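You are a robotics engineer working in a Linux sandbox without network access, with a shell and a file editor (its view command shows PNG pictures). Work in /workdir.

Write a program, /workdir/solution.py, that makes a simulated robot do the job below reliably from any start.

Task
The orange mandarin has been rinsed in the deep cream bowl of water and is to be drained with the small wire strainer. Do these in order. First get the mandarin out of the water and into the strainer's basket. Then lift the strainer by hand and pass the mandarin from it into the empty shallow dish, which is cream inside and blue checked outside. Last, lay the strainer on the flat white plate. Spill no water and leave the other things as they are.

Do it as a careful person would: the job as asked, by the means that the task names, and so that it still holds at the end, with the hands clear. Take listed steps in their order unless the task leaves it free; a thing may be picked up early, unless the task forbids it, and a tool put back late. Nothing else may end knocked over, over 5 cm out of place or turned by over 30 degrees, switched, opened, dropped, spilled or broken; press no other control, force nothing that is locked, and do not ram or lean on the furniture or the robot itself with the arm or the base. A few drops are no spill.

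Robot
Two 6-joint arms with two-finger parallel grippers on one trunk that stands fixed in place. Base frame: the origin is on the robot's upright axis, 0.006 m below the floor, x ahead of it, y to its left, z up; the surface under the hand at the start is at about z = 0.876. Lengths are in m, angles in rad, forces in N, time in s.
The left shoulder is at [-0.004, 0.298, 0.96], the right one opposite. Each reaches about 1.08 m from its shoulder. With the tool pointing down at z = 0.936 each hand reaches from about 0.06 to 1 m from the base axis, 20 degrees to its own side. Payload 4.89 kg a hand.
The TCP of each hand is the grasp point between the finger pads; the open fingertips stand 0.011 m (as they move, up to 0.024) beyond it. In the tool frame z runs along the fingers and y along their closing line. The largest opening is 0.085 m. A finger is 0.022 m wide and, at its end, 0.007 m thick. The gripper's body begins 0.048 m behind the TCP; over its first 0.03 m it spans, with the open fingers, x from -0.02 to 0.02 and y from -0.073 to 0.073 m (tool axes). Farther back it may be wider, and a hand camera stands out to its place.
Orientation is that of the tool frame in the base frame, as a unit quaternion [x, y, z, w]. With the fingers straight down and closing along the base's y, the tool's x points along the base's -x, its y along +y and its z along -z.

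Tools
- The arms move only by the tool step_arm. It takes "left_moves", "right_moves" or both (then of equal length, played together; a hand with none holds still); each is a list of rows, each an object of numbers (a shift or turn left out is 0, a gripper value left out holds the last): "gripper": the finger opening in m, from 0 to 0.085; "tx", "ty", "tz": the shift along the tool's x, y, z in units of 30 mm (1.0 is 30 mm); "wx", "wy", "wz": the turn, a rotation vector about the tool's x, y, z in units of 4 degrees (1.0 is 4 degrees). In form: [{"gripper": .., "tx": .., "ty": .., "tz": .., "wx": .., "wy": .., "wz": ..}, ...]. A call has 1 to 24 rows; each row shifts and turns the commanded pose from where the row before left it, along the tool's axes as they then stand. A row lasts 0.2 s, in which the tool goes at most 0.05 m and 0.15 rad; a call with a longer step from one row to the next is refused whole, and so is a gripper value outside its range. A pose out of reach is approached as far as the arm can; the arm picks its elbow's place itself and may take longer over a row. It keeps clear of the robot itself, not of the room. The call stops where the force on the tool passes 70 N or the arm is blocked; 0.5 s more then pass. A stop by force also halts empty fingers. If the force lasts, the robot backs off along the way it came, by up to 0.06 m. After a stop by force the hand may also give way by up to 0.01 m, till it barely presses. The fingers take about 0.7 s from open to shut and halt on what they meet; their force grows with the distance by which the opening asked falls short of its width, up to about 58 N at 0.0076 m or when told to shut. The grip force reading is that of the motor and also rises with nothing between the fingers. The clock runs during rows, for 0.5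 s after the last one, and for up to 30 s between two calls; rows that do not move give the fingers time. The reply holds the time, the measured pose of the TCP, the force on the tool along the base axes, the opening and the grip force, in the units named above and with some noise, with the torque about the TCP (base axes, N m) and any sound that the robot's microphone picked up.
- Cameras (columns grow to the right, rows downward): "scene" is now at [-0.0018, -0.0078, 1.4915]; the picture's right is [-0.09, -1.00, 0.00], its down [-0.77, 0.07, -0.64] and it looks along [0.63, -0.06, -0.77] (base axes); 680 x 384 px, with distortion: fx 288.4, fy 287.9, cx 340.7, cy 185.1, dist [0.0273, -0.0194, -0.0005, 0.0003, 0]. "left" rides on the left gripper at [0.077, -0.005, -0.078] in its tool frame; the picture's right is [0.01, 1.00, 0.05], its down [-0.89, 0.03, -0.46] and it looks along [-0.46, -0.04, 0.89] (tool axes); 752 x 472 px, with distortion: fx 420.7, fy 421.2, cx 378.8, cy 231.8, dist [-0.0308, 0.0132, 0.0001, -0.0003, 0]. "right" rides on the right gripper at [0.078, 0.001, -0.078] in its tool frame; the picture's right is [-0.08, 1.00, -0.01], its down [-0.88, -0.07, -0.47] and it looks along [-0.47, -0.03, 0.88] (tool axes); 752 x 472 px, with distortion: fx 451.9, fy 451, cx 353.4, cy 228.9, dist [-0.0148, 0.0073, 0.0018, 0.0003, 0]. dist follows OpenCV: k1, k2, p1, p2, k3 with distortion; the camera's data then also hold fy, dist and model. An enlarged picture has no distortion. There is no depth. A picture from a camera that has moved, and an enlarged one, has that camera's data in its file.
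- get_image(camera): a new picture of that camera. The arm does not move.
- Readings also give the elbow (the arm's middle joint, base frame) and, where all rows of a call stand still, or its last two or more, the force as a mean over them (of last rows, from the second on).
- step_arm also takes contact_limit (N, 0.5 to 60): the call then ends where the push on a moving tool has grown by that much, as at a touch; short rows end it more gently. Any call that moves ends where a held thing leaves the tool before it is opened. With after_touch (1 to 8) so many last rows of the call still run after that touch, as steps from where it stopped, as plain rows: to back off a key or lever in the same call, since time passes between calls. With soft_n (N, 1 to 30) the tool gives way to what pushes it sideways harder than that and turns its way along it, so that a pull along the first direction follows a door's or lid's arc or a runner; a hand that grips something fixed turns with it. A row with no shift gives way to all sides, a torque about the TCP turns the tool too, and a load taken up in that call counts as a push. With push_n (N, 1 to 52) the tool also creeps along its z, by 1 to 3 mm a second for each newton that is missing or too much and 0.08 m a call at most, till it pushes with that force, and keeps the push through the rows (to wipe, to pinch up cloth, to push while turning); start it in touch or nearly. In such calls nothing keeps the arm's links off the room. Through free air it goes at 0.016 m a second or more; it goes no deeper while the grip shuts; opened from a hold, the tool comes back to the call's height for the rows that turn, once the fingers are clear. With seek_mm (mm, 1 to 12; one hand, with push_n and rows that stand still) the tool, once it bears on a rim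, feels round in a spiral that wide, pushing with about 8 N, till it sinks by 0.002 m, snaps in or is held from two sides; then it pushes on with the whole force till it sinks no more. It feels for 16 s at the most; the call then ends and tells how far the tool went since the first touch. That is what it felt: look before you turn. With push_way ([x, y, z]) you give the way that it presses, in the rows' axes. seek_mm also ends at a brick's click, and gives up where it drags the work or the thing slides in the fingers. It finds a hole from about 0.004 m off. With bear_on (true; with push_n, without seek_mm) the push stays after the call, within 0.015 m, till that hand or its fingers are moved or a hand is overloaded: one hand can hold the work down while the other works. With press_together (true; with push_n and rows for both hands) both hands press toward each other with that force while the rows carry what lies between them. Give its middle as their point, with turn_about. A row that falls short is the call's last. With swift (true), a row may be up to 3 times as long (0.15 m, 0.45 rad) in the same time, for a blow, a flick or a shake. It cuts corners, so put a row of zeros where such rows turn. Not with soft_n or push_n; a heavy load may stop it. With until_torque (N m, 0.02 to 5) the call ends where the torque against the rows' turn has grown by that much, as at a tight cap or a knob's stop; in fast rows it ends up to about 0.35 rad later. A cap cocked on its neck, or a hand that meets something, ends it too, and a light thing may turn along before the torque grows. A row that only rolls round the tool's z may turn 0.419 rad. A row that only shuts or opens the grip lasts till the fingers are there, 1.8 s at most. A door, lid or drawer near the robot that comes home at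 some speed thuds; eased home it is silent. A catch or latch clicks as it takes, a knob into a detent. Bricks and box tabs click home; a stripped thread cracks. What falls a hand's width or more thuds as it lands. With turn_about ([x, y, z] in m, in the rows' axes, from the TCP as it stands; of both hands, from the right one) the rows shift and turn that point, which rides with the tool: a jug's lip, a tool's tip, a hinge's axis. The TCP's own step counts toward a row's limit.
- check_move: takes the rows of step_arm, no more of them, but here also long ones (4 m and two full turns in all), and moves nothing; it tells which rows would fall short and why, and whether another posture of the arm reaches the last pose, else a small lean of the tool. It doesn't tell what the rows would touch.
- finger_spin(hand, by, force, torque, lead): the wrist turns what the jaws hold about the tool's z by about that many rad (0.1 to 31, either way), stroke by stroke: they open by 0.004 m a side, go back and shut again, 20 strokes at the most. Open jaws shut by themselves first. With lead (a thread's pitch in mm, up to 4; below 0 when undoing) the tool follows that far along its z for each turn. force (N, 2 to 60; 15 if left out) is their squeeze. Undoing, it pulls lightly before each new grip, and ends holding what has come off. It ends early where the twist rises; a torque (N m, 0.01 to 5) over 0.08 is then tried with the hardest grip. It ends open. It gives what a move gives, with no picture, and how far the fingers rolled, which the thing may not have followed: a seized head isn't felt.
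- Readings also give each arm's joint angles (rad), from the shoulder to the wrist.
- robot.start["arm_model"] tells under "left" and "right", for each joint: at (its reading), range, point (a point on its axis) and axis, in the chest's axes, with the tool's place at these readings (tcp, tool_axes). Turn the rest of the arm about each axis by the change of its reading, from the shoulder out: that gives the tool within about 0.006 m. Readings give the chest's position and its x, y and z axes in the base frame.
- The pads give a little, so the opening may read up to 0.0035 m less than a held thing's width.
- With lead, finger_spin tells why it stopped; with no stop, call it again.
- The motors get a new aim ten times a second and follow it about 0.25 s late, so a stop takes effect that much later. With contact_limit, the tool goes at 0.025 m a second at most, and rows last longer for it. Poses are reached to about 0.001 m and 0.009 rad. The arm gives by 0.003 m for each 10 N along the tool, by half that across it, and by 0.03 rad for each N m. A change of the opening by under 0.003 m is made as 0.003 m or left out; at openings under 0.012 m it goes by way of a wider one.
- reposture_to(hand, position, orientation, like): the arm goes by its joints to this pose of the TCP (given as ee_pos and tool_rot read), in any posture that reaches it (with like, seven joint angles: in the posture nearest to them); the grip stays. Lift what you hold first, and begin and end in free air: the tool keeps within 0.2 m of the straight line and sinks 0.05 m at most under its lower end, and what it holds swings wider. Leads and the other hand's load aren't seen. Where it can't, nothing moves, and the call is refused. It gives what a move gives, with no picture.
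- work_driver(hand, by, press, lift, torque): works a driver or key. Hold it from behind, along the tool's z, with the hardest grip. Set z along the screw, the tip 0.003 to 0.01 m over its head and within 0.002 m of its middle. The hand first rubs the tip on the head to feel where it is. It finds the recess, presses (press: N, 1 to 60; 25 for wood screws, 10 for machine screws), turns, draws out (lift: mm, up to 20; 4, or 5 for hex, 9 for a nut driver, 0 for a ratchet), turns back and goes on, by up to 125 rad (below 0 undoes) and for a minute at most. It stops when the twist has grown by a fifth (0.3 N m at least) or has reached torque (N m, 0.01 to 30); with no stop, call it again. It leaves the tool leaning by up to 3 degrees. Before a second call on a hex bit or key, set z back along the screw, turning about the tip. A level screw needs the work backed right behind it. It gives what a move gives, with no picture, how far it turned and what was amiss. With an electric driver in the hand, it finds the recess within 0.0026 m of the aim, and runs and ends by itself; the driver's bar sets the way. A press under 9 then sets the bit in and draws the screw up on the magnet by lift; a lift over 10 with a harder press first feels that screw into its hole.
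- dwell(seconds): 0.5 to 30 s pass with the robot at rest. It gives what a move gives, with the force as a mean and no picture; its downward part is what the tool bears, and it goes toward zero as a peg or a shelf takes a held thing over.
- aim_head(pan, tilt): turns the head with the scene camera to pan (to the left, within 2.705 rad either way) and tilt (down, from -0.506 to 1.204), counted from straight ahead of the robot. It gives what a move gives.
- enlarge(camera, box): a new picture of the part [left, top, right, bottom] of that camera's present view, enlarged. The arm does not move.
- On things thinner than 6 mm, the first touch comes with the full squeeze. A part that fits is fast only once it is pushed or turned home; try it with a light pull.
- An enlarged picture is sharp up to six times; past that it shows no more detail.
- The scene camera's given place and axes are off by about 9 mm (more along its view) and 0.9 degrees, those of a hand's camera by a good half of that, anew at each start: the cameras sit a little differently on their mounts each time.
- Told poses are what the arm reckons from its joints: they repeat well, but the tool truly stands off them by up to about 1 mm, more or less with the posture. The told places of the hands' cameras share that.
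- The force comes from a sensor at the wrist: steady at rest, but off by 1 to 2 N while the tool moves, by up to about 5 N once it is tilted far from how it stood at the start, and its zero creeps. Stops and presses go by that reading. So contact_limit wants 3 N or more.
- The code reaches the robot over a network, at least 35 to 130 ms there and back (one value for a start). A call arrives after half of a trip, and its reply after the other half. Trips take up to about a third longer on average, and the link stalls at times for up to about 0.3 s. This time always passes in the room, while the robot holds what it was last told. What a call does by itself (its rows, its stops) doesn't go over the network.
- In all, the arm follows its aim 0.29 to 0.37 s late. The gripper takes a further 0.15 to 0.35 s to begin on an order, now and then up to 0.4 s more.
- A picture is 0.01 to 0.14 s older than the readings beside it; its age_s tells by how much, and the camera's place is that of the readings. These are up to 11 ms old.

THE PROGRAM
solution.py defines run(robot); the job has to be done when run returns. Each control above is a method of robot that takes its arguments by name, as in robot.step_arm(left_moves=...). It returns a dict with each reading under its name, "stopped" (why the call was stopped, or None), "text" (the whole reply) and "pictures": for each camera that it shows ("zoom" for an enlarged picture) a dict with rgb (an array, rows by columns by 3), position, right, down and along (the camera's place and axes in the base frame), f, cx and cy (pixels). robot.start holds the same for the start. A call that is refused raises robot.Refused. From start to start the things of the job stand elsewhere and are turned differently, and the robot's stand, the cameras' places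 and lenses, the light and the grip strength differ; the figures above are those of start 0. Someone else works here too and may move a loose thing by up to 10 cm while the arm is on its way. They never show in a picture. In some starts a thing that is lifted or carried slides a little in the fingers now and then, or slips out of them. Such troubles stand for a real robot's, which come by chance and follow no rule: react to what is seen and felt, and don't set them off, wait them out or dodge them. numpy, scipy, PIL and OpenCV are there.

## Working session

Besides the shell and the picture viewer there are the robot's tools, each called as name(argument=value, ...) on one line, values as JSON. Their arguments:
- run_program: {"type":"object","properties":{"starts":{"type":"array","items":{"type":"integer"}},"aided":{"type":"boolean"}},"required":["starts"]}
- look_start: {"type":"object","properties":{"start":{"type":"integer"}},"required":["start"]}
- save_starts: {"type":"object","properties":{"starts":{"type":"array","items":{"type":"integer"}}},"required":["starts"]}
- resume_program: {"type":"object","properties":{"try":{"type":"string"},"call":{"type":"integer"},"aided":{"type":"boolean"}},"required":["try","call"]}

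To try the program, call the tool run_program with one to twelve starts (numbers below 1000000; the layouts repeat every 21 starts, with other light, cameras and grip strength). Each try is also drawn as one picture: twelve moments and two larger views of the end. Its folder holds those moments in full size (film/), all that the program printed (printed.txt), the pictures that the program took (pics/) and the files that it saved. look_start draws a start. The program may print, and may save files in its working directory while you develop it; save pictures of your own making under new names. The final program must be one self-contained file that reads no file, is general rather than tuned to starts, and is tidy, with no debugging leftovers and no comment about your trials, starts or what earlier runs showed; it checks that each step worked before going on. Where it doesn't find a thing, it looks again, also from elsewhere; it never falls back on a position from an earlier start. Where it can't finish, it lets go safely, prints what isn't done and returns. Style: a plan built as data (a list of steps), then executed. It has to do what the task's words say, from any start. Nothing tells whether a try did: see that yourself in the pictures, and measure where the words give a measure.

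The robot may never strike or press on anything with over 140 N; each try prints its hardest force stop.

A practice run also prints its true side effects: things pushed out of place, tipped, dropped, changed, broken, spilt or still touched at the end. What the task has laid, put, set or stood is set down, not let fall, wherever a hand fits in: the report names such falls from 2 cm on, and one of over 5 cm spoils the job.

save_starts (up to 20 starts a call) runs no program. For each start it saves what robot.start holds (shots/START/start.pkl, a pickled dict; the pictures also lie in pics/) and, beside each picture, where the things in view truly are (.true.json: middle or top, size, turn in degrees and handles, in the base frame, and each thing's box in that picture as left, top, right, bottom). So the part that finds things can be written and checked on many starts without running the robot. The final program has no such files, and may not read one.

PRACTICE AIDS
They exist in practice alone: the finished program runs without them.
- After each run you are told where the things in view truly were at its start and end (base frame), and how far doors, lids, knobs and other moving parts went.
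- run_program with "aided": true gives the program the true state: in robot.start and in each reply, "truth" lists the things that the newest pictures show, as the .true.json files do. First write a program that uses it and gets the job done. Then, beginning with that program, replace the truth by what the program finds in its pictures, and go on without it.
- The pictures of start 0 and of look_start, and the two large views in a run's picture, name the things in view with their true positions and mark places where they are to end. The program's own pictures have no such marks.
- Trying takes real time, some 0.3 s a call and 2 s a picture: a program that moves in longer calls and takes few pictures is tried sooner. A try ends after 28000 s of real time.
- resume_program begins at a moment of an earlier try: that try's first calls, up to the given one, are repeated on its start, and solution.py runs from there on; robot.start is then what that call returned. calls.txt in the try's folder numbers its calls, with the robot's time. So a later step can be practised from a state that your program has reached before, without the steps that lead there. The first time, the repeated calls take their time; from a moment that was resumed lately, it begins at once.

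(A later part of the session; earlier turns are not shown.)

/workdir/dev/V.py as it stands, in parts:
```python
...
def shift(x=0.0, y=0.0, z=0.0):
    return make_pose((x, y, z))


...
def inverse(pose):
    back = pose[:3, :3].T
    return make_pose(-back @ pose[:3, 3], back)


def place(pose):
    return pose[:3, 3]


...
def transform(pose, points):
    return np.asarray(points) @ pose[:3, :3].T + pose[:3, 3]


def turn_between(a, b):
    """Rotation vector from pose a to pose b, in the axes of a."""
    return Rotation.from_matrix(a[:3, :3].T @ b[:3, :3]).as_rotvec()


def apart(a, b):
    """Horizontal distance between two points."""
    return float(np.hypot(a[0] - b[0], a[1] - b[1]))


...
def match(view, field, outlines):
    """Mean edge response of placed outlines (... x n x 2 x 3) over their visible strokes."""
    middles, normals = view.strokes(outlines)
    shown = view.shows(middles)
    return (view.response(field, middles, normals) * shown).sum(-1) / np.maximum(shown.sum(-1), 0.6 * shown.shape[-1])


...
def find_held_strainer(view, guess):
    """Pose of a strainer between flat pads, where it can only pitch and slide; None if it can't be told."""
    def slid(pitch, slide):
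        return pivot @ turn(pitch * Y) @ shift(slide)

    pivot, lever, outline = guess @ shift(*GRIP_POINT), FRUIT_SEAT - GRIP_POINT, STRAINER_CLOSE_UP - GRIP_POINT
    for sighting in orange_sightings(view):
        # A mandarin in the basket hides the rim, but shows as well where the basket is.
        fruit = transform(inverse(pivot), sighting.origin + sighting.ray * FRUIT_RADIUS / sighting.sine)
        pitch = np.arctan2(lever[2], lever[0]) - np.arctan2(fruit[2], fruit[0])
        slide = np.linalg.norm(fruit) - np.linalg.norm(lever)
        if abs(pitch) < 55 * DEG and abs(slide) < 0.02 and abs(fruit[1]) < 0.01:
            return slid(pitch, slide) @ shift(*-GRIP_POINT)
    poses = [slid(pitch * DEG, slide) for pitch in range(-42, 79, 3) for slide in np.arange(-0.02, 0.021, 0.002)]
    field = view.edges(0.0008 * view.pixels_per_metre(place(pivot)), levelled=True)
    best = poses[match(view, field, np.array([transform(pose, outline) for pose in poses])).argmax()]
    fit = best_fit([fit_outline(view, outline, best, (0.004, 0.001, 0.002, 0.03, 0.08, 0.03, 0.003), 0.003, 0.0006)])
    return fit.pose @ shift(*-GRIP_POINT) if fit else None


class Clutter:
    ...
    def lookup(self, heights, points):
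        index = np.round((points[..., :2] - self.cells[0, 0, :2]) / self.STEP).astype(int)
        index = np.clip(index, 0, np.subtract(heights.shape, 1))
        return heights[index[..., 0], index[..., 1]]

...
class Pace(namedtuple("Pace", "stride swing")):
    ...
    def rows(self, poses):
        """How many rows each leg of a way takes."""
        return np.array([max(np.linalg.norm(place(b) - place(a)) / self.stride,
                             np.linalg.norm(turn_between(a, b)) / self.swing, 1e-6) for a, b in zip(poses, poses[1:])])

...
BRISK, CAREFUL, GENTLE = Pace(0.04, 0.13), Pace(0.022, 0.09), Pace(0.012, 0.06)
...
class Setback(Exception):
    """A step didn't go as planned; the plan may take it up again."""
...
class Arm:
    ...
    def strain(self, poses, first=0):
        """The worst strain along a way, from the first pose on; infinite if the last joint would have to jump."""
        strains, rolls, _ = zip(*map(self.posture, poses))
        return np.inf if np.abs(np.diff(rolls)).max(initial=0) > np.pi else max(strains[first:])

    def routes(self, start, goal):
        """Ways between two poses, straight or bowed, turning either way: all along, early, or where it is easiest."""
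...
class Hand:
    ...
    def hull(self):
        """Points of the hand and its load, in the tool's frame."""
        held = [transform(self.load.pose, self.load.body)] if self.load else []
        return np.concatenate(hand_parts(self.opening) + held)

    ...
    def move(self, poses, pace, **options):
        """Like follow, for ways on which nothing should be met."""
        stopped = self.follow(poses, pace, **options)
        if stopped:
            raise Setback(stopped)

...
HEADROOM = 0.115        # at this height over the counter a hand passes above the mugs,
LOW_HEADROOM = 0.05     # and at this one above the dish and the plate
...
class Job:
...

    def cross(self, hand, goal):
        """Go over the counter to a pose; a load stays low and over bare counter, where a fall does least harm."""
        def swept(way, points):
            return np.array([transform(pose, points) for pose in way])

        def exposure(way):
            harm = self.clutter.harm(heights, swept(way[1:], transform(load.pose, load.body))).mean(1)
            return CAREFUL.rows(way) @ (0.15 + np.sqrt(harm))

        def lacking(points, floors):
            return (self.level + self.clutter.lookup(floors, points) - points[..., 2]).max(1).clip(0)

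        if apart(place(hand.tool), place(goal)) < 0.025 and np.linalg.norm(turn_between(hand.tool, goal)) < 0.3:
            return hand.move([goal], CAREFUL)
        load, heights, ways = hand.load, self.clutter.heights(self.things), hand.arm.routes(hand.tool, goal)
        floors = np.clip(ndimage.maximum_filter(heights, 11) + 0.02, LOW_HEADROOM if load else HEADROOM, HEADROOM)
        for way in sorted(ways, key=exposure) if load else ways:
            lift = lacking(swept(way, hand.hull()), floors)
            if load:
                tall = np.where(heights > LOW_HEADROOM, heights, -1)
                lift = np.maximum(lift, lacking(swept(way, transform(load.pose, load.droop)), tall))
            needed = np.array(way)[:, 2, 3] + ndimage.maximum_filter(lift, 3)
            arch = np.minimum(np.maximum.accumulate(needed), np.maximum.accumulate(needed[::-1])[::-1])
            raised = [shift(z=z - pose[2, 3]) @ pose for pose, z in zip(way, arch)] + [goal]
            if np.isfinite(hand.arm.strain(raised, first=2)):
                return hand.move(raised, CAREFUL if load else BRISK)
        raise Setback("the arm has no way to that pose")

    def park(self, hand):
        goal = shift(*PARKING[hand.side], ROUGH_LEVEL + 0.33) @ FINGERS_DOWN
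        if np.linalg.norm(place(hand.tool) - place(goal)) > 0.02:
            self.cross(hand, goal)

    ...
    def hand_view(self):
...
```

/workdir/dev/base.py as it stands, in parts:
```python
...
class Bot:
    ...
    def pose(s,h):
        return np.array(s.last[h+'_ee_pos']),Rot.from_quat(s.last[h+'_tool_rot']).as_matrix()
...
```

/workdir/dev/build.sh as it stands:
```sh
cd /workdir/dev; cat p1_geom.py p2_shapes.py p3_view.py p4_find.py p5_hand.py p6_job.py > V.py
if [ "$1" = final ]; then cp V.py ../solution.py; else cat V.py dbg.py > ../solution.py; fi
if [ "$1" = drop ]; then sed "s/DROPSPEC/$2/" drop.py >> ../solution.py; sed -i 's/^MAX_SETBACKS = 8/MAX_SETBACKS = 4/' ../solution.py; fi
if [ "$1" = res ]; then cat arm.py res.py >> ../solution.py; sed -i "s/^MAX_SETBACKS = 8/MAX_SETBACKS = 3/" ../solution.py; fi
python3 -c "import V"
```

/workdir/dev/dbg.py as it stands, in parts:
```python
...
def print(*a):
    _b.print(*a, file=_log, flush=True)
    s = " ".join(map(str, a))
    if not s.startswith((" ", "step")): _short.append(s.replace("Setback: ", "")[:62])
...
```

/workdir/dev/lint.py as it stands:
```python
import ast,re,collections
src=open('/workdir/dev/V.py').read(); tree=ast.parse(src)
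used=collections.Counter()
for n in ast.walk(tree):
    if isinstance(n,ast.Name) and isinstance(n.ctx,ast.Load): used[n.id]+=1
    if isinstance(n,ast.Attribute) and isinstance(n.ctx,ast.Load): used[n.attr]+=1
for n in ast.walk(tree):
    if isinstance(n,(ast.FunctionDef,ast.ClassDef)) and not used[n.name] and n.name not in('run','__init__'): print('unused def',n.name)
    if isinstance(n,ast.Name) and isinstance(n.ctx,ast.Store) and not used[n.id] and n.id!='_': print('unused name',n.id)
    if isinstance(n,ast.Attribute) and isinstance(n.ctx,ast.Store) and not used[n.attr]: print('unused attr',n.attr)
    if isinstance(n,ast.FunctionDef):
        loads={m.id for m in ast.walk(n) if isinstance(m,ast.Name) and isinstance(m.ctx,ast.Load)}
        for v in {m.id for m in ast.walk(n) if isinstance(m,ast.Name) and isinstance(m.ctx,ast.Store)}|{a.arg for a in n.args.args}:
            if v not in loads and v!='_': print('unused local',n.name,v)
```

```bash
cd /workdir/dev; awk '/step: set the mandarin/{f=1} /step: lay/{f=0} f' ../runs/064_start1013/log.txt | cut -c1-175
```

```text
step: set the mandarin in the basket
  choose the strainer right 0.06 of 45
  carry mandarin low 9 9 11 11 11 12 11 9 7 7 7 [(18, 'cereal bowl'), (36, 'enamel mug'), (59, 'enamel mug')]
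      truth mandarin [0.506, -0.141, 0.967] yaw -146.0 tilt 14
    #44 t68 right rows 24 [0.5101, -0.144, 0.9778] w 0.06 7.2 F [-0.6, 0.8, -1.1] q6 0.405 
      truth mandarin [0.434, -0.216, 0.966] yaw -146.0 tilt 14
    #45 t70 right rows 6 [0.4374, -0.2183, 0.9771] w 0.06 6.7 F [-0.2, 0.7, -1.0] q6 0.267 
    #46 pic 22 right
  grip mandarin [-0.2 0.1 11.5]  err [1.6 -0.2 -0.0] None
  spot strainer True [454.9 -230.3 898.8] err [-0.1 0.7 0.8] ypr [152.3 -13.8 4.0] [(0.83, 1.0)]
      truth mandarin [0.416, -0.209, 0.94] yaw -144.0 tilt 14
    #47 t72 right rows 8 [0.4203, -0.2101, 0.9515] w 0.06 7.1 F [-1.6, 0.1, -0.5] q6 0.349 
    #48 pic 23 right
  grip mandarin [-0.2 0.1 11.5]  err [1.7 -0.5 0.3] None
  spot strainer False  [(0.58, 1.0), (0.21, 1.0)]
Setback: the basket isn't under the mandarin
      truth mandarin [0.416, -0.208, 1.017] yaw -144.0 tilt 14
    #49 t75 right rows 9 [0.4201, -0.2091, 1.0283] w 0.06 6.6 F [-1.7, 0.6, -0.7] q6 0.351 
    #50 pic 24 right
  grip mandarin [-0.2 0.1 11.5]  err [1.5 -0.5 0.1] None
step: set the mandarin in the basket
  choose the strainer right 0.04 of 44
  carry mandarin low 7 [(157, 'checked dish'), (172, 'enamel mug'), (222, 'milk pan')]
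      truth mandarin [0.435, -0.214, 0.969] yaw -144.0 tilt 14
    #51 t77 right rows 5 [0.4388, -0.2146, 0.9804] w 0.06 7.2 F [-2.0, 0.8, -0.9] q6 0.337 
    #52 pic 25 right
  grip mandarin [-0.2 0.1 11.5]  err [1.2 -0.0 0.2] None
  spot strainer True [455.1 -230.6 898.2] err [0.1 0.4 0.2] ypr [151.9 -14.6 5.2] [(0.78, 1.0)]
      truth mandarin [0.417, -0.21, 0.94] yaw -144.0 tilt 15
    #53 t80 right rows 8 [0.4215, -0.2103, 0.9513] w 0.06 7.3 F [-2.2, 0.2, -0.1] q6 0.358 
    #54 pic 26 right
  grip mandarin [-0.2 0.1 11.5]  err [1.7 0.1 0.2] None
  spot strainer True [450.3 -228.3 889.6] err [-4.7 2.7 -8.4] ypr [153.2 -25.3 9.7] [(0.65, 1.0), (0.24, 1.0), (0.1, 1.0), (0.29, 1.0)]
      truth mandarin [0.417, -0.21, 0.924] yaw -144.0 tilt 15
    #55 t84 right rows 14 [0.4216, -0.2103, 0.935] w 0.06 7.0 F [-1.4, 0.9, -0.3] q6 0.358 
      truth mandarin [0.418, -0.208, 0.923] yaw -140.0 tilt 21
      truth strainer [0.455, -0.229, 0.899] yaw 152.0 tilt 3
    #56 t86 right rows 3 [0.4216, -0.2103, 0.9351] w 0.0732 0.1 F [-1.7, 0.8, 0.5] q6 0.358 
    #57 t87 right rows 1 [0.4216, -0.2103, 0.9351] w 0.0772 0.1 F [-1.7, 1.1, 0.5] q6 0.358 
    #58 t89 right rows 6 [0.4298, -0.2115, 0.9641] w 0.0772 0.2 F [-1.7, 0.1, -0.5] q6 0.353 
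    #59 t91 right rows 5 [0.4294, -0.2118, 1.014] w 0.0772 0.0 F [-2.0, 1.1, 1.0] q6 0.351 
  choose the viewpoint right 0.09 of 55
    #60 t93 right rows 6 [0.4471, -0.2375, 1.119] w 0.0772 0.0 F [0.1, 1.2, -0.6] q6 0.188 
    #61 pic 27 right
  spot strainer True [453.4 -228.3 901.5] err [-1.6 0.7 2.5] ypr [152.0 -11.5 -7.7] [(0.9, 1.01)]
  spot strainer True [454.5 -228.6 900.3] err [-0.5 0.4 1.3] ypr [151.6 -11.8 6.0] [(0.92, 1.0)]
  spot mandarin True [417.4 -207.9 924.1] err [-0.6 0.1 1.1] in strainer [(0.92, 1.0)]
step: lift the strainer
    #62 t95 right rows 1 [0.4471, -0.2372, 1.1188] w 0.04 0.1 F [0.0, 1.2, -0.7] q6 0.188 
  choose the strainer right 0.01 of 20
    #63 t98 right rows 10 [0.5118, -0.2592, 0.9596] w 0.04 0.0 F [-2.5, 0.2, 0.3] q6 0.375 
    #64 pic 28 right
  spot strainer True [454.1 -229.4 900.5] err [-0.9 -0.4 1.5] ypr [151.6 -14.0 3.9] [(0.85, 1.01)]
    #65 t101 right rows 13 [0.4828, -0.2448, 0.9094] w 0.04 0.0 F [-1.6, 0.4, 0.4] q6 0.375 
    #66 pic 29 right
  spot strainer True [454.2 -229.3 898.3] err [-0.8 -0.3 -0.7] ypr [151.6 -14.0 -2.1] [(1.0, 1.0)]
      truth mandarin [0.418, -0.208, 0.922] yaw -139.0 tilt 24
    #67 t104 right rows 6 [0.4828, -0.2448, 0.9095] w 0.018 18.4 F [-1.5, 0.7, 0.9] q6 0.375 
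    #68 t105 right rows 1 [0.4828, -0.2448, 0.9095] w 0.018 74.7 F [-1.3, 0.7, 0.3] q6 0.375 
      truth mandarin [0.418, -0.208, 0.947] yaw -139.0 tilt 24
      truth strainer [0.455, -0.229, 0.924] yaw 152.0 tilt 3
    #69 t107 right rows 6 [0.4827, -0.2451, 0.9343] w 0.018 74.7 F [-2.8, 0.8, -0.7] q6 0.379 
    #70 pic 30 right
  grip strainer [66.1 0.0 41.3] [20.8 0.0 -0.0] err [-0.9 -0.5 -0.8] None
step: tip the mandarin into the dish
  choose the dish right 0.64 of 18
  carry strainer low 5 5 5 5 5 5 5 5 5 5 6 [(21, 'checked dish'), (28, 'enamel mug'), (78, 'cereal bowl')]
      truth mandarin [0.393, 0.016, 0.93] yaw -88.0 tilt 14
      truth strainer [0.433, 0.039, 0.944] yaw -148.0 tilt 45
      truth dish [0.424, 0.112, 0.89] yaw -91.0 tilt 0
      truth bowl [0.458, 0.232, 0.909] yaw -90.0 tilt 0
    #71 t113 right rows 23 [0.4556, 0.052, 0.986] w 0.018 74.3 F [-2.1, -0.5, -1.3] q6 0.108 
    #72 pic 31 right
  grip strainer [37.4 0.0 82.6] [60.1 0.0 0.0] err [0.7 0.3 5.4] None
  spot dish True [424.6 112.6 905.1] err [0.6 0.6 15.1] [(0.0, 1.0), (0.86, 1.0), (0.14, 1.0)]
  choose the dish right 1.24 of 10
  carry strainer low 12 12 12 12 12 11 10 7 7 8 8 [(28, 'checked dish'), (29, 'cereal bowl'), (64, 'enamel mug')]
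      truth mandarin [0.38, 0.124, 0.981] yaw -124.0 tilt 32
      truth strainer [0.422, 0.113, 0.963] yaw 167.0 tilt 6
    #73 t118 right rows 21 [0.4683, 0.1011, 0.9787] w 0.018 74.2 F [-4.7, 0.3, 0.3] q6 0.424 
    #74 pic 32 right
  grip strainer [37.4 0.0 82.6] [60.1 0.0 0.0] err [4.9 -1.1 3.5] None
  spot dish True [424.7 111.0 905.1] err [0.7 -1.0 15.1] [(0.73, 1.0), (0.73, 1.0), (0.31, 1.0), (0.35, 1.0)]
    #75 pic 33 right
  grip strainer [37.4 0.0 82.6] [60.1 0.0 0.0] err [4.9 -1.1 3.5] None
      truth mandarin [0.432, 0.109, 0.975] yaw -132.0 tilt 10
      truth strainer [0.478, 0.096, 0.981] yaw 166.0 tilt 35
    #76 t121 right rows 10 [0.5118, 0.087, 1.0177] w 0.018 74.6 F [-3.5, 0.5, 0.0] q6 0.66 
    #77 pic 34 right
  grip strainer [37.4 0.0 82.6] [60.1 0.0 0.0] err [1.3 -0.3 7.6] None
  spot dish True [425.0 111.2 905.1] err [1.0 -0.8 15.1] [(0.78, 1.0), (0.78, 1.0)]
      truth mandarin [0.432, 0.11, 0.937] yaw -132.0 tilt 10
      truth strainer [0.478, 0.098, 0.943] yaw 166.0 tilt 35
    #78 t124 right rows 8 [0.5116, 0.0881, 0.9796] w 0.018 74.8 F [-2.7, 0.5, -0.4] q6 0.661 
      truth mandarin [0.431, 0.11, 0.927] yaw -132.0 tilt 10
      truth strainer [0.477, 0.098, 0.933] yaw 166.0 tilt 35
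    #79 t127 right rows 24 [0.5116, 0.0883, 0.9698] w 0.018 75.4 F [-2.8, 0.1, 1.3] q6 0.66 stopped in row 11 (right hand): the force on the tool changed by as much as was ask
      truth mandarin [0.431, 0.11, 0.93] yaw -132.0 tilt 10
      truth strainer [0.477, 0.098, 0.936] yaw 166.0 tilt 35
    #80 t128 right rows 1 [0.5114, 0.0885, 0.9728] w 0.018 75.0 F [-3.6, 0.0, 0.0] q6 0.661 
      truth mandarin [0.456, 0.103, 0.94] yaw -133.0 tilt 34
      truth strainer [0.49, 0.093, 0.972] yaw 166.0 tilt 69
    #81 t134 right rows 24 [0.4992, 0.0899, 1.0217] w 0.018 74.7 F [0.8, 0.9, -1.5] q6 0.915 
      truth mandarin [0.4, 0.104, 0.904] yaw -27.0 tilt 178
      truth strainer [0.474, 0.097, 0.983] yaw -19.0 tilt 95
      truth dish [0.426, 0.106, 0.89] yaw -89.0 tilt 0
    #82 t138 right rows 19 [0.4607, 0.1007, 1.0311] w 0.018 74.7 F [1.5, 0.7, -1.8] q6 1.077 
      truth mandarin [0.402, 0.104, 0.902] yaw -27.0 tilt 177
      truth strainer [0.473, 0.097, 1.042] yaw -19.0 tilt 95
    #83 t141 right rows 13 [0.4601, 0.1006, 1.0899] w 0.018 74.4 F [1.8, 0.6, -2.0] q6 1.077 
      truth strainer [0.423, 0.112, 0.995] yaw 165.0 tilt 11
    #84 t146 right rows 19 [0.4686, 0.099, 1.0142] w 0.018 74.8 F [-4.4, 0.7, 1.0] q6 0.428 
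  carry strainer low 9 9 9 9 9 10 14 16 16 16 16 [(48, 'cereal bowl'), (61, 'enamel mug'), (63, 'checked dish')]
      truth strainer [0.454, -0.004, 0.992] yaw 165.0 tilt 15
    #85 t150 right rows 14 [0.5, -0.0168, 1.0139] w 0.018 74.6 F [-4.8, 0.9, 1.5] q6 0.311 
    #86 pic 35 right
  grip strainer [37.4 0.0 82.6] [60.1 0.0 0.0] err [4.7 -1.9 9.6] [(0.57, 1.0)]
    #87 pic 36 right
  grip strainer [37.4 0.0 82.6] [60.1 0.0 0.0] err [4.7 -1.9 9.6] [(0.59, 1.0)]
  spot bowl True [457.9 233.4 941.1] err [-0.1 1.4 32.1] [(0.95, 1.01)]
  spot dish True [427.0 104.8 905.1] err [1.0 -1.2 15.1] [(0.9, 1.0)]
  spot mandarin True [401.9 104.0 902.1] err [-0.1 0.0 0.1] in dish [(0.9, 1.0)]
step: take the strainer in a hand that reaches the plate
    #88 pic 37 right
  grip strainer [29.5 -0.5 86.5] [63.0 -0.4 -0.4] err [5.1 -2.9 3.2] [(0.63, 1.0)]
    #89 pic 38 right
  grip strainer [29.5 -0.5 86.5] [63.0 -0.4 -0.4] err [5.1 -2.9 3.2] [(0.63, 1.0)]
```

View /workdir/runs/064_start1013/film.png

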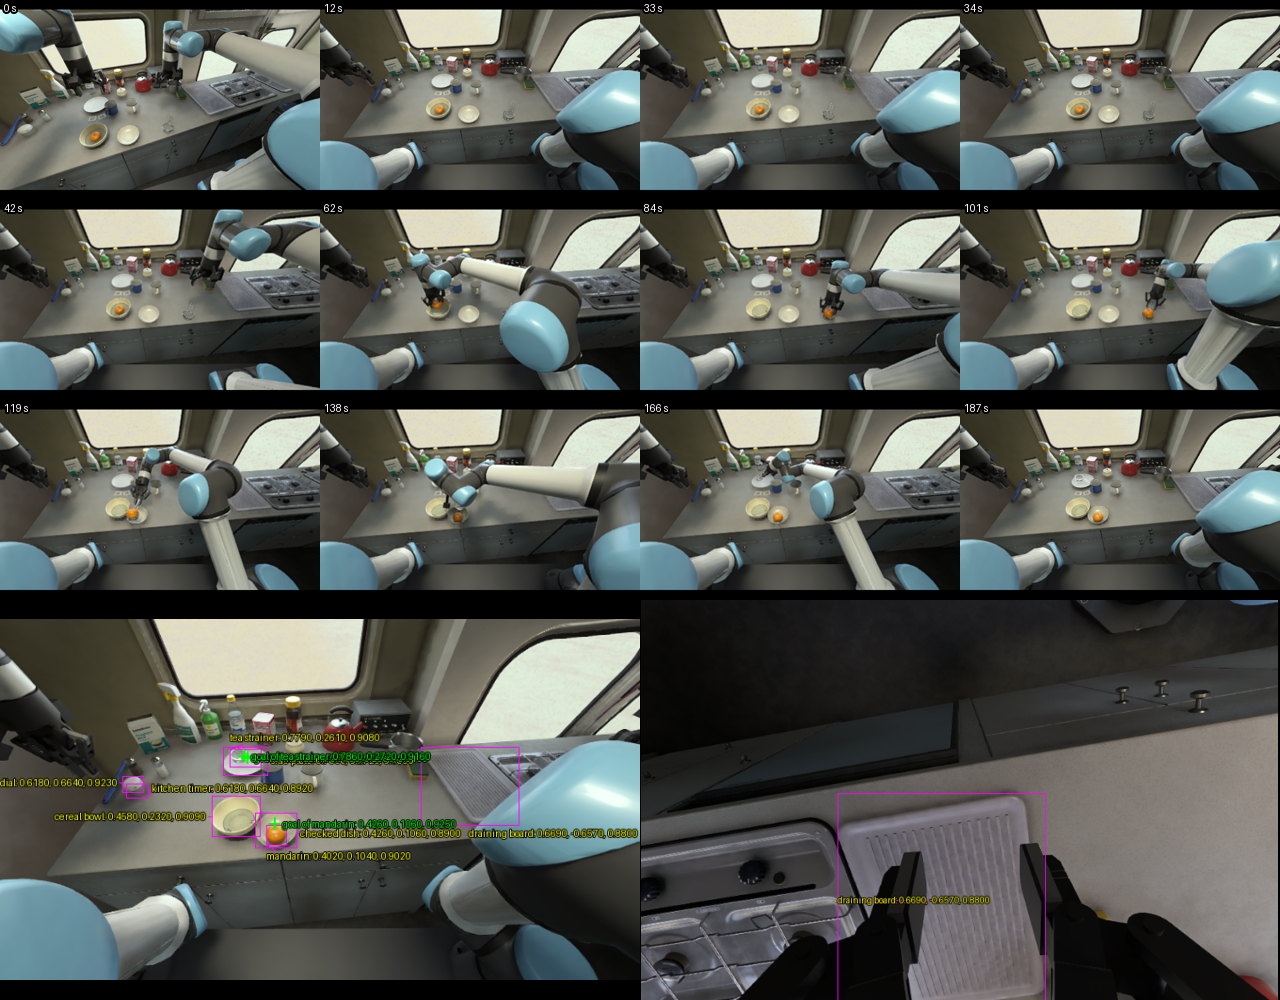

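```bash
cd /workdir/dev; cat > sl3.py <<'E'
import glob,re,sys
n=0
for f in sorted(glob.glob('../runs/%s/log.txt'%(sys.argv[1] if len(sys.argv)>1 else '*'))):
    run,st=f.split('/')[2].split('_start')
    L=open(f).read().split('\n')
    if int(st)<1000 or not any(l.startswith('step: lay') for l in L) or not any(l.startswith('step: get ready') for l in L): continue
    n+=1; step='';ev=[];last=None
    for l in L:
        if l.startswith('step:'): step=l[6:9]
        if 'held thing left' in l or 'choose the strainer' in l: last=None
        m=re.match(r'  grip strainer \[(.*?)\] \[(\S+)',l)
        if m:
            if last is not None and abs(float(m[2])-last)>13: ev.append('%s%+.0f'%(step,float(m[2])-last))
            last=float(m[2])
    if ev: print(run,st,*ev,end=' ; ')
print('\n',n,'runs')
E
python3 sl3.py; mkdir -p bak64; cp p?_*.py bak64/
cat > /tmp/e.py <<'E'
s=open('p6_job.py').read()
a=s.index('    def cross('); b=s.index('    def park(')
s=s[:a]+'''    def lacking(self, way, points, floors):
        """How far, at each pose of a way, these points of the hand lie below a map of heights."""
        points = swept(way, points)
        return (self.level + self.clutter.lookup(floors, points) - points[..., 2]).max(1).clip(0)

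    def cross(self, hand, goal):
        """Go over the counter to a pose; a load stays low and over bare counter, where a fall does least harm."""
        def exposure(way):
            harm = self.clutter.harm(heights, swept(way[1:], transform(load.pose, load.body))).mean(1)
            return CAREFUL.rows(way) @ (0.15 + np.sqrt(harm))

        if apart(place(hand.tool), place(goal)) < 0.025 and np.linalg.norm(turn_between(hand.tool, goal)) < 0.3:
            return hand.move([goal], CAREFUL)
        load, heights, ways = hand.load, self.clutter.heights(self.things), hand.arm.routes(hand.tool, goal)
        floors = np.clip(ndimage.maximum_filter(heights, 11) + 0.02, LOW_HEADROOM if load else HEADROOM, HEADROOM)
        for way in sorted(ways, key=exposure) if load else ways:
            lift = self.lacking(way, hand.hull(), floors)
            if load:
                tall = np.where(heights > LOW_HEADROOM, heights, -1)
                lift = np.maximum(lift, self.lacking(way, transform(load.pose, load.droop), tall))
            needed = np.array(way)[:, 2, 3] + ndimage.maximum_filter(lift, 3)
            arch = np.minimum(np.maximum.accumulate(needed), np.maximum.accumulate(needed[::-1])[::-1])
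            raised = [shift(z=z - pose[2, 3]) @ pose for pose, z in zip(way, arch)] + [goal]
            if np.isfinite(hand.arm.strain(raised, first=2)):
                return self.carry(raised, heights) if load else hand.move(raised, BRISK)
        raise Setback("the arm has no way to that pose")

    def carry(self, way, heights):
        """Take the load along a way; before it passes low over a rim, see that it hasn't slid down in the fingers."""
        hand, load = self.hand, self.hand.load
        may_catch = self.lacking(way, transform(load.pose, load.droop), np.where(heights > 0, heights, -1)) > 0.005
        halt = may_catch.argmax()
        if halt:
            hand.move(way[:halt], CAREFUL)
            self.hand_view()
        if hand.load is load:
            hand.move(way[halt:], CAREFUL)
        else:
            self.cross(hand, way[-1] @ load.pose @ inverse(hand.load.pose))

'''+s[b:]
open('p6_job.py','w').write(s)
s=open('p1_geom.py').read()
s=s.replace('''def turn_between(''','''def swept(poses, points):
    return np.array([transform(pose, points) for pose in poses])


def turn_between(''',1)
open('p1_geom.py','w').write(s)
s=open('p4_find.py').read()
old='match(view, field, np.array([transform(pose, outline) for pose in poses]))'
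assert old in s
s=s.replace(old,'match(view, field, swept(poses, outline))')
open('p4_find.py','w').write(s)
E
python3 /tmp/e.py; bash build.sh; awk 'length>120' V.py; python3 lint.py
```

```text
030 1019 lay+14 ; 033 1036 lay+35 ; 035 1046 lay+46 ; 064 1013 tip+39 ; 064 1057 lay+36 ; 
 91 runs
```

```bash
cd /workdir/dev; cat > /tmp/e.py <<'E'
s=open('p6_job.py').read()
a=s.index('    def carry('); b=s.index('    def park(')
s=s[:a]+'''    def carry(self, way, heights):
        """Take the load along a way; before it passes low over a rim, see that it hasn't slid down in the fingers."""
        hand, load, tops = self.hand, self.hand.load, np.where(heights > 0, heights, -1)
        halt = np.argmax(self.lacking(way, transform(load.pose, load.droop), tops) > 0.005)
        if halt:
            hand.move(way[:halt], CAREFUL)
            self.hand_view()
            if hand.load is not load and self.lacking(way[halt:], hand.hull(), tops + 0.008).any():
                raise Setback(f"the {load.name} has slid down in the fingers")
        hand.move(way[halt:], CAREFUL)

'''+s[b:]
open('p6_job.py','w').write(s)
E
python3 /tmp/e.py; bash build.sh; awk 'length>120' V.py; python3 lint.py
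```

```text
(no output)
```

run_program(starts=[1013,1057,1046,1076], aided=true)

```text
start 1013: the program ran to its end; ended at 219 s after 125 calls; force stops 0; side effects: none; picture: runs/065_start1013/film.png
truly, at the start (base frame, m): mandarin middle [0.457, 0.228, 0.906], turned -90.0 degrees; tea strainer middle [0.455, -0.231, 0.898], turned 153.0 degrees; checked dish middle [0.43, 0.038, 0.89], turned -72.0 degrees; side plate middle [0.786, 0.272, 0.885], turned -80.0 degrees; cereal bowl middle [0.457, 0.229, 0.909], turned -90.0 degrees; enamel mug middle [0.651, -0.013, 0.915], turned -170.0 degrees; enamel mug middle [0.668, 0.147, 0.915], turned 153.0 degrees; sponge middle [0.72, -0.442, 0.891]; tea bag middle [0.647, 0.22, 0.878]; linen drawer middle [0.552, -0.229, 0.745], slid to 0.0 (shut 0.0, open 0.36); tea bag middle [0.644, 0.285, 0.878]; milk pan middle [0.831, -0.348, 0.924], turned 102.0 degrees
truly, at the end (base frame, m): mandarin middle [0.423, 0.043, 0.902], turned 167.0 degrees; tea strainer middle [0.782, 0.277, 0.909], turned -76.0 degrees; checked dish middle [0.43, 0.038, 0.89], turned -72.0 degrees; side plate middle [0.786, 0.272, 0.885], turned -80.0 degrees; cereal bowl middle [0.457, 0.229, 0.909], turned -90.0 degrees; dial middle [0.618, 0.664, 0.923], turned to 0.0 degrees (shut 0.0, open 355.0); kitchen timer middle [0.618, 0.664, 0.892], turned -102.0 degrees; draining board middle [0.669, -0.657, 0.88], turned -84.0 degrees
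truly, parts that move: linen drawer slides from 0 (shut) to 360 (open) mm: 0 at the start, 0 to 0 on the way, 0 at the end; dial turns from 0 (shut) to 355 (open) degrees: 0 at the start, 0 to 0 on the way, 0 at the end; utensil drawer slides from 0 (shut) to 360 (open) mm: 0 at the start, 0 to 0 on the way, 0 at the end
pinch 3 calls 60.0/7.0 | Done. | cpu 18 pics 51

start 1057: the program ran to its end; ended at 242 s after 132 calls; force stops 0; side effects: none; picture: runs/065_start1057/film.png
truly, at the start (base frame, m): mandarin middle [0.434, 0.284, 0.905], turned -96.0 degrees; tea strainer middle [0.547, -0.17, 0.898], turned 116.0 degrees; checked dish middle [0.386, 0.007, 0.89], turned -87.0 degrees; side plate middle [0.69, 0.476, 0.884], turned 162.0 degrees; cereal bowl middle [0.434, 0.284, 0.908], turned -96.0 degrees; enamel mug middle [0.61, 0.164, 0.914], turned 155.0 degrees; sponge middle [0.67, -0.387, 0.892]; tea bag middle [0.62, 0.254, 0.878]; milk pan middle [0.736, -0.287, 0.923], turned 116.0 degrees; tea bag middle [0.619, 0.319, 0.878]; enamel mug middle [0.729, 0.018, 0.914], turned -178.0 degrees; linen drawer middle [0.509, -0.191, 0.745], slid to 0.0 (shut 0.0, open 0.36)
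truly, at the end (base frame, m): mandarin middle [0.379, 0.004, 0.902], turned -75.0 degrees; tea strainer middle [0.68, 0.491, 0.908], turned -61.0 degrees; checked dish middle [0.377, 0.02, 0.89], turned -87.0 degrees; side plate middle [0.69, 0.476, 0.884], turned 162.0 degrees; cereal bowl middle [0.434, 0.284, 0.908], turned -96.0 degrees; draining board middle [0.611, -0.623, 0.88], turned -86.0 degrees; tea bag middle [0.619, 0.319, 0.878]; left igniter button middle [0.501, -0.886, 0.871], slid to -0.0 (shut 0.0, open 0.003)
truly, parts that move: linen drawer slides from 0 (shut) to 360 (open) mm: 0 at the start, 0 to 0 on the way, 0 at the end; left igniter button slides from 0 (shut) to 3 (open) mm: -0 at the start, -0 to -0 on the way, -0 at the end; utensil drawer slides from 0 (shut) to 360 (open) mm: 0 at the start, 0 to 0 on the way, 0 at the end; dial turns from 0 (shut) to 355 (open) degrees: 0 at the start, 0 to 0 on the way, 0 at the end; aisle light switch turns from 0 (shut) to 48 (open) degrees: -0 at the start, -0 to -0 on the way, -0 at the end; washing-up liquid pump slides from 0 (shut) to 13 (open) mm: -0 at the start, -0 to -0 on the way, -0 at the end; spray bottle trigger turns from 0 (shut) to 20 (open) degrees: -0 at the start, -0 to -0 on the way, -0 at the end
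pinch 6 calls 58.1/8.6 | the strainer has slid down in the fingers | Done. | cpu 16 pics 50

start 1046: the program ran to its end; ended at 215 s after 121 calls; force stops 0; side effects: none; picture: runs/065_start1046/film.png
truly, at the start (base frame, m): mandarin middle [0.458, 0.098, 0.892], turned -84.0 degrees; tea strainer middle [0.507, -0.33, 0.884], turned 169.0 degrees; checked dish middle [0.423, -0.081, 0.876], turned -21.0 degrees; side plate middle [0.8, 0.267, 0.871], turned -61.0 degrees; cereal bowl middle [0.458, 0.098, 0.895], turned -84.0 degrees; sponge middle [0.586, -0.609, 0.877]; milk pan middle [0.738, -0.482, 0.908], turned 94.0 degrees; enamel mug middle [0.606, -0.064, 0.901], turned -154.0 degrees; water pump switch middle [0.855, -0.529, 0.93], turned to 48.0 degrees (shut 0.0, open 48.0); main switch middle [0.86, -0.483, 0.93], turned to 48.0 degrees (shut 0.0, open 48.0); fridge switch middle [0.85, -0.574, 0.93], turned to 48.0 degrees (shut 0.0, open 48.0); tea bag middle [0.648, 0.054, 0.864]; tea bag middle [0.658, 0.119, 0.864]; bench light switch middle [0.845, -0.619, 0.93], turned to 48.0 degrees (shut 0.0, open 48.0); enamel mug middle [0.603, -0.197, 0.901], turned 177.0 degrees; aisle light switch middle [0.84, -0.665, 0.92], turned to -0.0 degrees (shut 0.0, open 48.0)
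truly, at the end (base frame, m): mandarin middle [0.401, -0.097, 0.888], turned -16.0 degrees; tea strainer middle [0.796, 0.275, 0.895], turned -61.0 degrees; checked dish middle [0.42, -0.084, 0.876], turned -21.0 degrees; side plate middle [0.8, 0.267, 0.871], turned -60.0 degrees; sponge middle [0.586, -0.609, 0.877]; draining board middle [0.493, -0.808, 0.866], turned -96.0 degrees; dial middle [0.712, 0.487, 0.909], turned to 0.0 degrees (shut 0.0, open 355.0)
truly, parts that move: water pump switch turns from 0 (shut) to 48 (open) degrees: 48 at the start, 48 to 48 on the way, 48 at the end; main switch turns from 0 (shut) to 48 (open) degrees: 48 at the start, 48 to 48 on the way, 48 at the end; fridge switch turns from 0 (shut) to 48 (open) degrees: 48 at the start, 48 to 48 on the way, 48 at the end; bench light switch turns from 0 (shut) to 48 (open) degrees: 48 at the start, 48 to 48 on the way, 48 at the end; aisle light switch turns from 0 (shut) to 48 (open) degrees: -0 at the start, -0 to -0 on the way, -0 at the end; linen drawer slides from 0 (shut) to 360 (open) mm: 0 at the start, 0 to 0 on the way, 0 at the end; dial turns from 0 (shut) to 355 (open) degrees: 0 at the start, 0 to 0 on the way, 0 at the end; utensil drawer slides from 0 (shut) to 360 (open) mm: 0 at the start, 0 to 0 on the way, 0 at the end
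pinch 3 calls 59.1/5.3 | Done. | cpu 14 pics 46

start 1076: the program ran to its end; ended at 213 s after 122 calls; force stops 0; side effects: none; picture: runs/065_start1076/film.png
truly, at the start (base frame, m): mandarin middle [0.457, 0.228, 0.906], turned -90.0 degrees; tea strainer middle [0.455, -0.231, 0.898], turned 153.0 degrees; checked dish middle [0.43, 0.038, 0.89], turned -72.0 degrees; side plate middle [0.786, 0.272, 0.885], turned -80.0 degrees; cereal bowl middle [0.457, 0.229, 0.909], turned -90.0 degrees; sponge middle [0.72, -0.442, 0.891]; enamel mug middle [0.668, 0.147, 0.915], turned 153.0 degrees; tea bag middle [0.647, 0.22, 0.878]; enamel mug middle [0.651, -0.013, 0.915], turned -170.0 degrees; tea bag middle [0.644, 0.285, 0.878]; milk pan middle [0.831, -0.348, 0.924], turned 102.0 degrees; linen drawer middle [0.552, -0.229, 0.745], slid to 0.0 (shut 0.0, open 0.36)
truly, at the end (base frame, m): mandarin middle [0.427, 0.038, 0.902], turned 15.0 degrees; tea strainer middle [0.786, 0.284, 0.908], turned -90.0 degrees; checked dish middle [0.426, 0.029, 0.89], turned -69.0 degrees; side plate middle [0.786, 0.272, 0.885], turned -80.0 degrees; cereal bowl middle [0.457, 0.229, 0.909], turned -90.0 degrees; dial middle [0.618, 0.664, 0.923], turned to 0.0 degrees (shut 0.0, open 355.0); kitchen timer middle [0.618, 0.664, 0.892], turned -102.0 degrees; draining board middle [0.669, -0.657, 0.88], turned -84.0 degrees
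truly, parts that move: linen drawer slides from 0 (shut) to 360 (open) mm: 0 at the start, 0 to 0 on the way, 0 at the end; dial turns from 0 (shut) to 355 (open) degrees: 0 at the start, 0 to 0 on the way, 0 at the end; utensil drawer slides from 0 (shut) to 360 (open) mm: 0 at the start, 0 to 0 on the way, 0 at the end; washing-up liquid pump slides from 0 (shut) to 13 (open) mm: -0 at the start, -0 to -0 on the way, -0 at the end
pinch 3 calls 59.6/4.9 | Done. | cpu 15 pics 47
```

```bash
cd /workdir/dev; python3 sl3.py '065*'; grep -B8 -A8 "has slid down" ../runs/065_start1057/log.txt | cut -c1-150; echo; awk '/step: tip/{f=1} f' ../runs/065_start1013/log.txt | head -16 | cut -c1-150; echo; grep -n -B4 -A2 "truth dish" ../runs/065_start1057/log.txt | tail -22 | cut -c1-150
```

```text
065 1057 tip+42 lay+39 ; 
 4 runs
      truth mandarin [0.482, -0.126, 0.923] yaw 26.0 tilt 28
      truth strainer [0.514, -0.092, 0.937] yaw -132.0 tilt 46
    #71 t120 right rows 24 [0.5315, -0.0746, 0.977] w 0.0182 74.0 F [-0.1, -1.3, 0.2] q6 -0.384 
      truth mandarin [0.47, -0.084, 0.923] yaw 50.0 tilt 30
      truth strainer [0.484, -0.041, 0.94] yaw -106.0 tilt 49
    #72 t122 right rows 8 [0.4907, -0.0202, 0.9809] w 0.0182 73.6 F [0.2, -0.4, -1.4] q6 -0.688 
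    #73 pic 29 right
  grip strainer [38.2 0.0 80.6] [58.7 -0.0 0.0] err [1.0 -0.7 3.9] None
Setback: the strainer has slid down in the fingers
      truth mandarin [0.469, -0.084, 1.037] yaw 50.0 tilt 30
      truth strainer [0.484, -0.041, 1.053] yaw -106.0 tilt 49
    #74 t126 right rows 12 [0.4906, -0.0198, 1.0946] w 0.0182 73.6 F [-0.1, -0.5, -1.7] q6 -0.686 
    #75 pic 30 right
  grip strainer [38.2 0.0 80.6] [58.7 -0.0 0.0] err [0.9 -0.3 4.6] None
    #76 pic 31 right
  grip strainer [38.2 0.0 80.6] [58.7 -0.0 0.0] err [0.9 -0.3 4.6] None
step: tip the mandarin into the dish

step: tip the mandarin into the dish
  choose the dish right 0.64 of 16
  carry strainer low 5 5 5 5 5 5 5 [(28, 'enamel mug'), (49, 'checked dish'), (132, 'milk pan')]
      truth mandarin [0.441, -0.088, 0.973] yaw -82.0 tilt 17
      truth strainer [0.482, -0.066, 0.961] yaw -149.0 tilt 16
    #65 t104 right rows 17 [0.5076, -0.0526, 0.9772] w 0.018 75.2 F [-2.1, -0.1, -1.0] q6 -0.054 
    #66 pic 28 right
  grip strainer [67.4 0.0 39.7] [20.3 0.0 -0.0] err [-0.1 -1.3 -1.1] None
  carry strainer low 5 5 5 6 [(21, 'checked dish'), (31, 'enamel mug'), (78, 'cereal bowl')]
      truth mandarin [0.389, 0.017, 0.98] yaw -82.0 tilt 17
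      truth strainer [0.431, 0.039, 0.968] yaw -149.0 tilt 16
    #67 t106 right rows 8 [0.4558, 0.0525, 0.9846] w 0.018 74.5 F [-1.9, 0.4, -0.6] q6 0.105 
    #68 pic 29 right
  grip strainer [67.4 0.0 39.7] [20.3 0.0 -0.0] err [-0.8 -1.4 -0.7] None
  spot dish True [431.3 37.9 905.1] err [1.3 -0.1 15.1] [(1.0, 1.0)]
    #69 pic 30 right

1-      truth mandarin [0.434, 0.284, 0.905] yaw -96.0 tilt 0
2-      truth strainer [0.547, -0.17, 0.898] yaw 116.0 tilt 0
3:      truth dish [0.386, 0.007, 0.89] yaw -87.0 tilt 0
4-      truth plate [0.69, 0.476, 0.884] yaw 162.0 tilt 0
5-      truth bowl [0.434, 0.284, 0.908] yaw -96.0 tilt 0
--
183-      truth strainer [0.384, 0.074, 0.968] yaw -92.0 tilt 65
184-    #89 t148 right rows 24 [0.3854, 0.0834, 1.0131] w 0.0179 73.7 F [0.0, -0.8, -1.8] q6 -0.794 
185-      truth mandarin [0.378, 0.006, 0.904] yaw -75.0 tilt 178
186-      truth strainer [0.384, 0.056, 0.977] yaw 109.0 tilt 91
187:      truth dish [0.377, 0.02, 0.89] yaw -87.0 tilt 0
188-    #90 t153 right rows 19 [0.3853, 0.0442, 1.0225] w 0.0179 73.6 F [0.0, 0.1, -0.4] q6 -0.967 
189-      truth mandarin [0.379, 0.004, 0.902] yaw -75.0 tilt 177
```

```bash
cd /workdir/dev; bash build.sh final; python3 lint.py; awk 'length>120' ../solution.py; grep -n -i -E "truth|open\(|pickle|debug|trial|start [0-9]|earlier run|TODO" ../solution.py; mkdir -p bak66; cp p?_*.py V.py bak66/; md5sum ../solution.py
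```

```text
4afd43a8314f4b3f10238f643c39f025  ../solution.py
```

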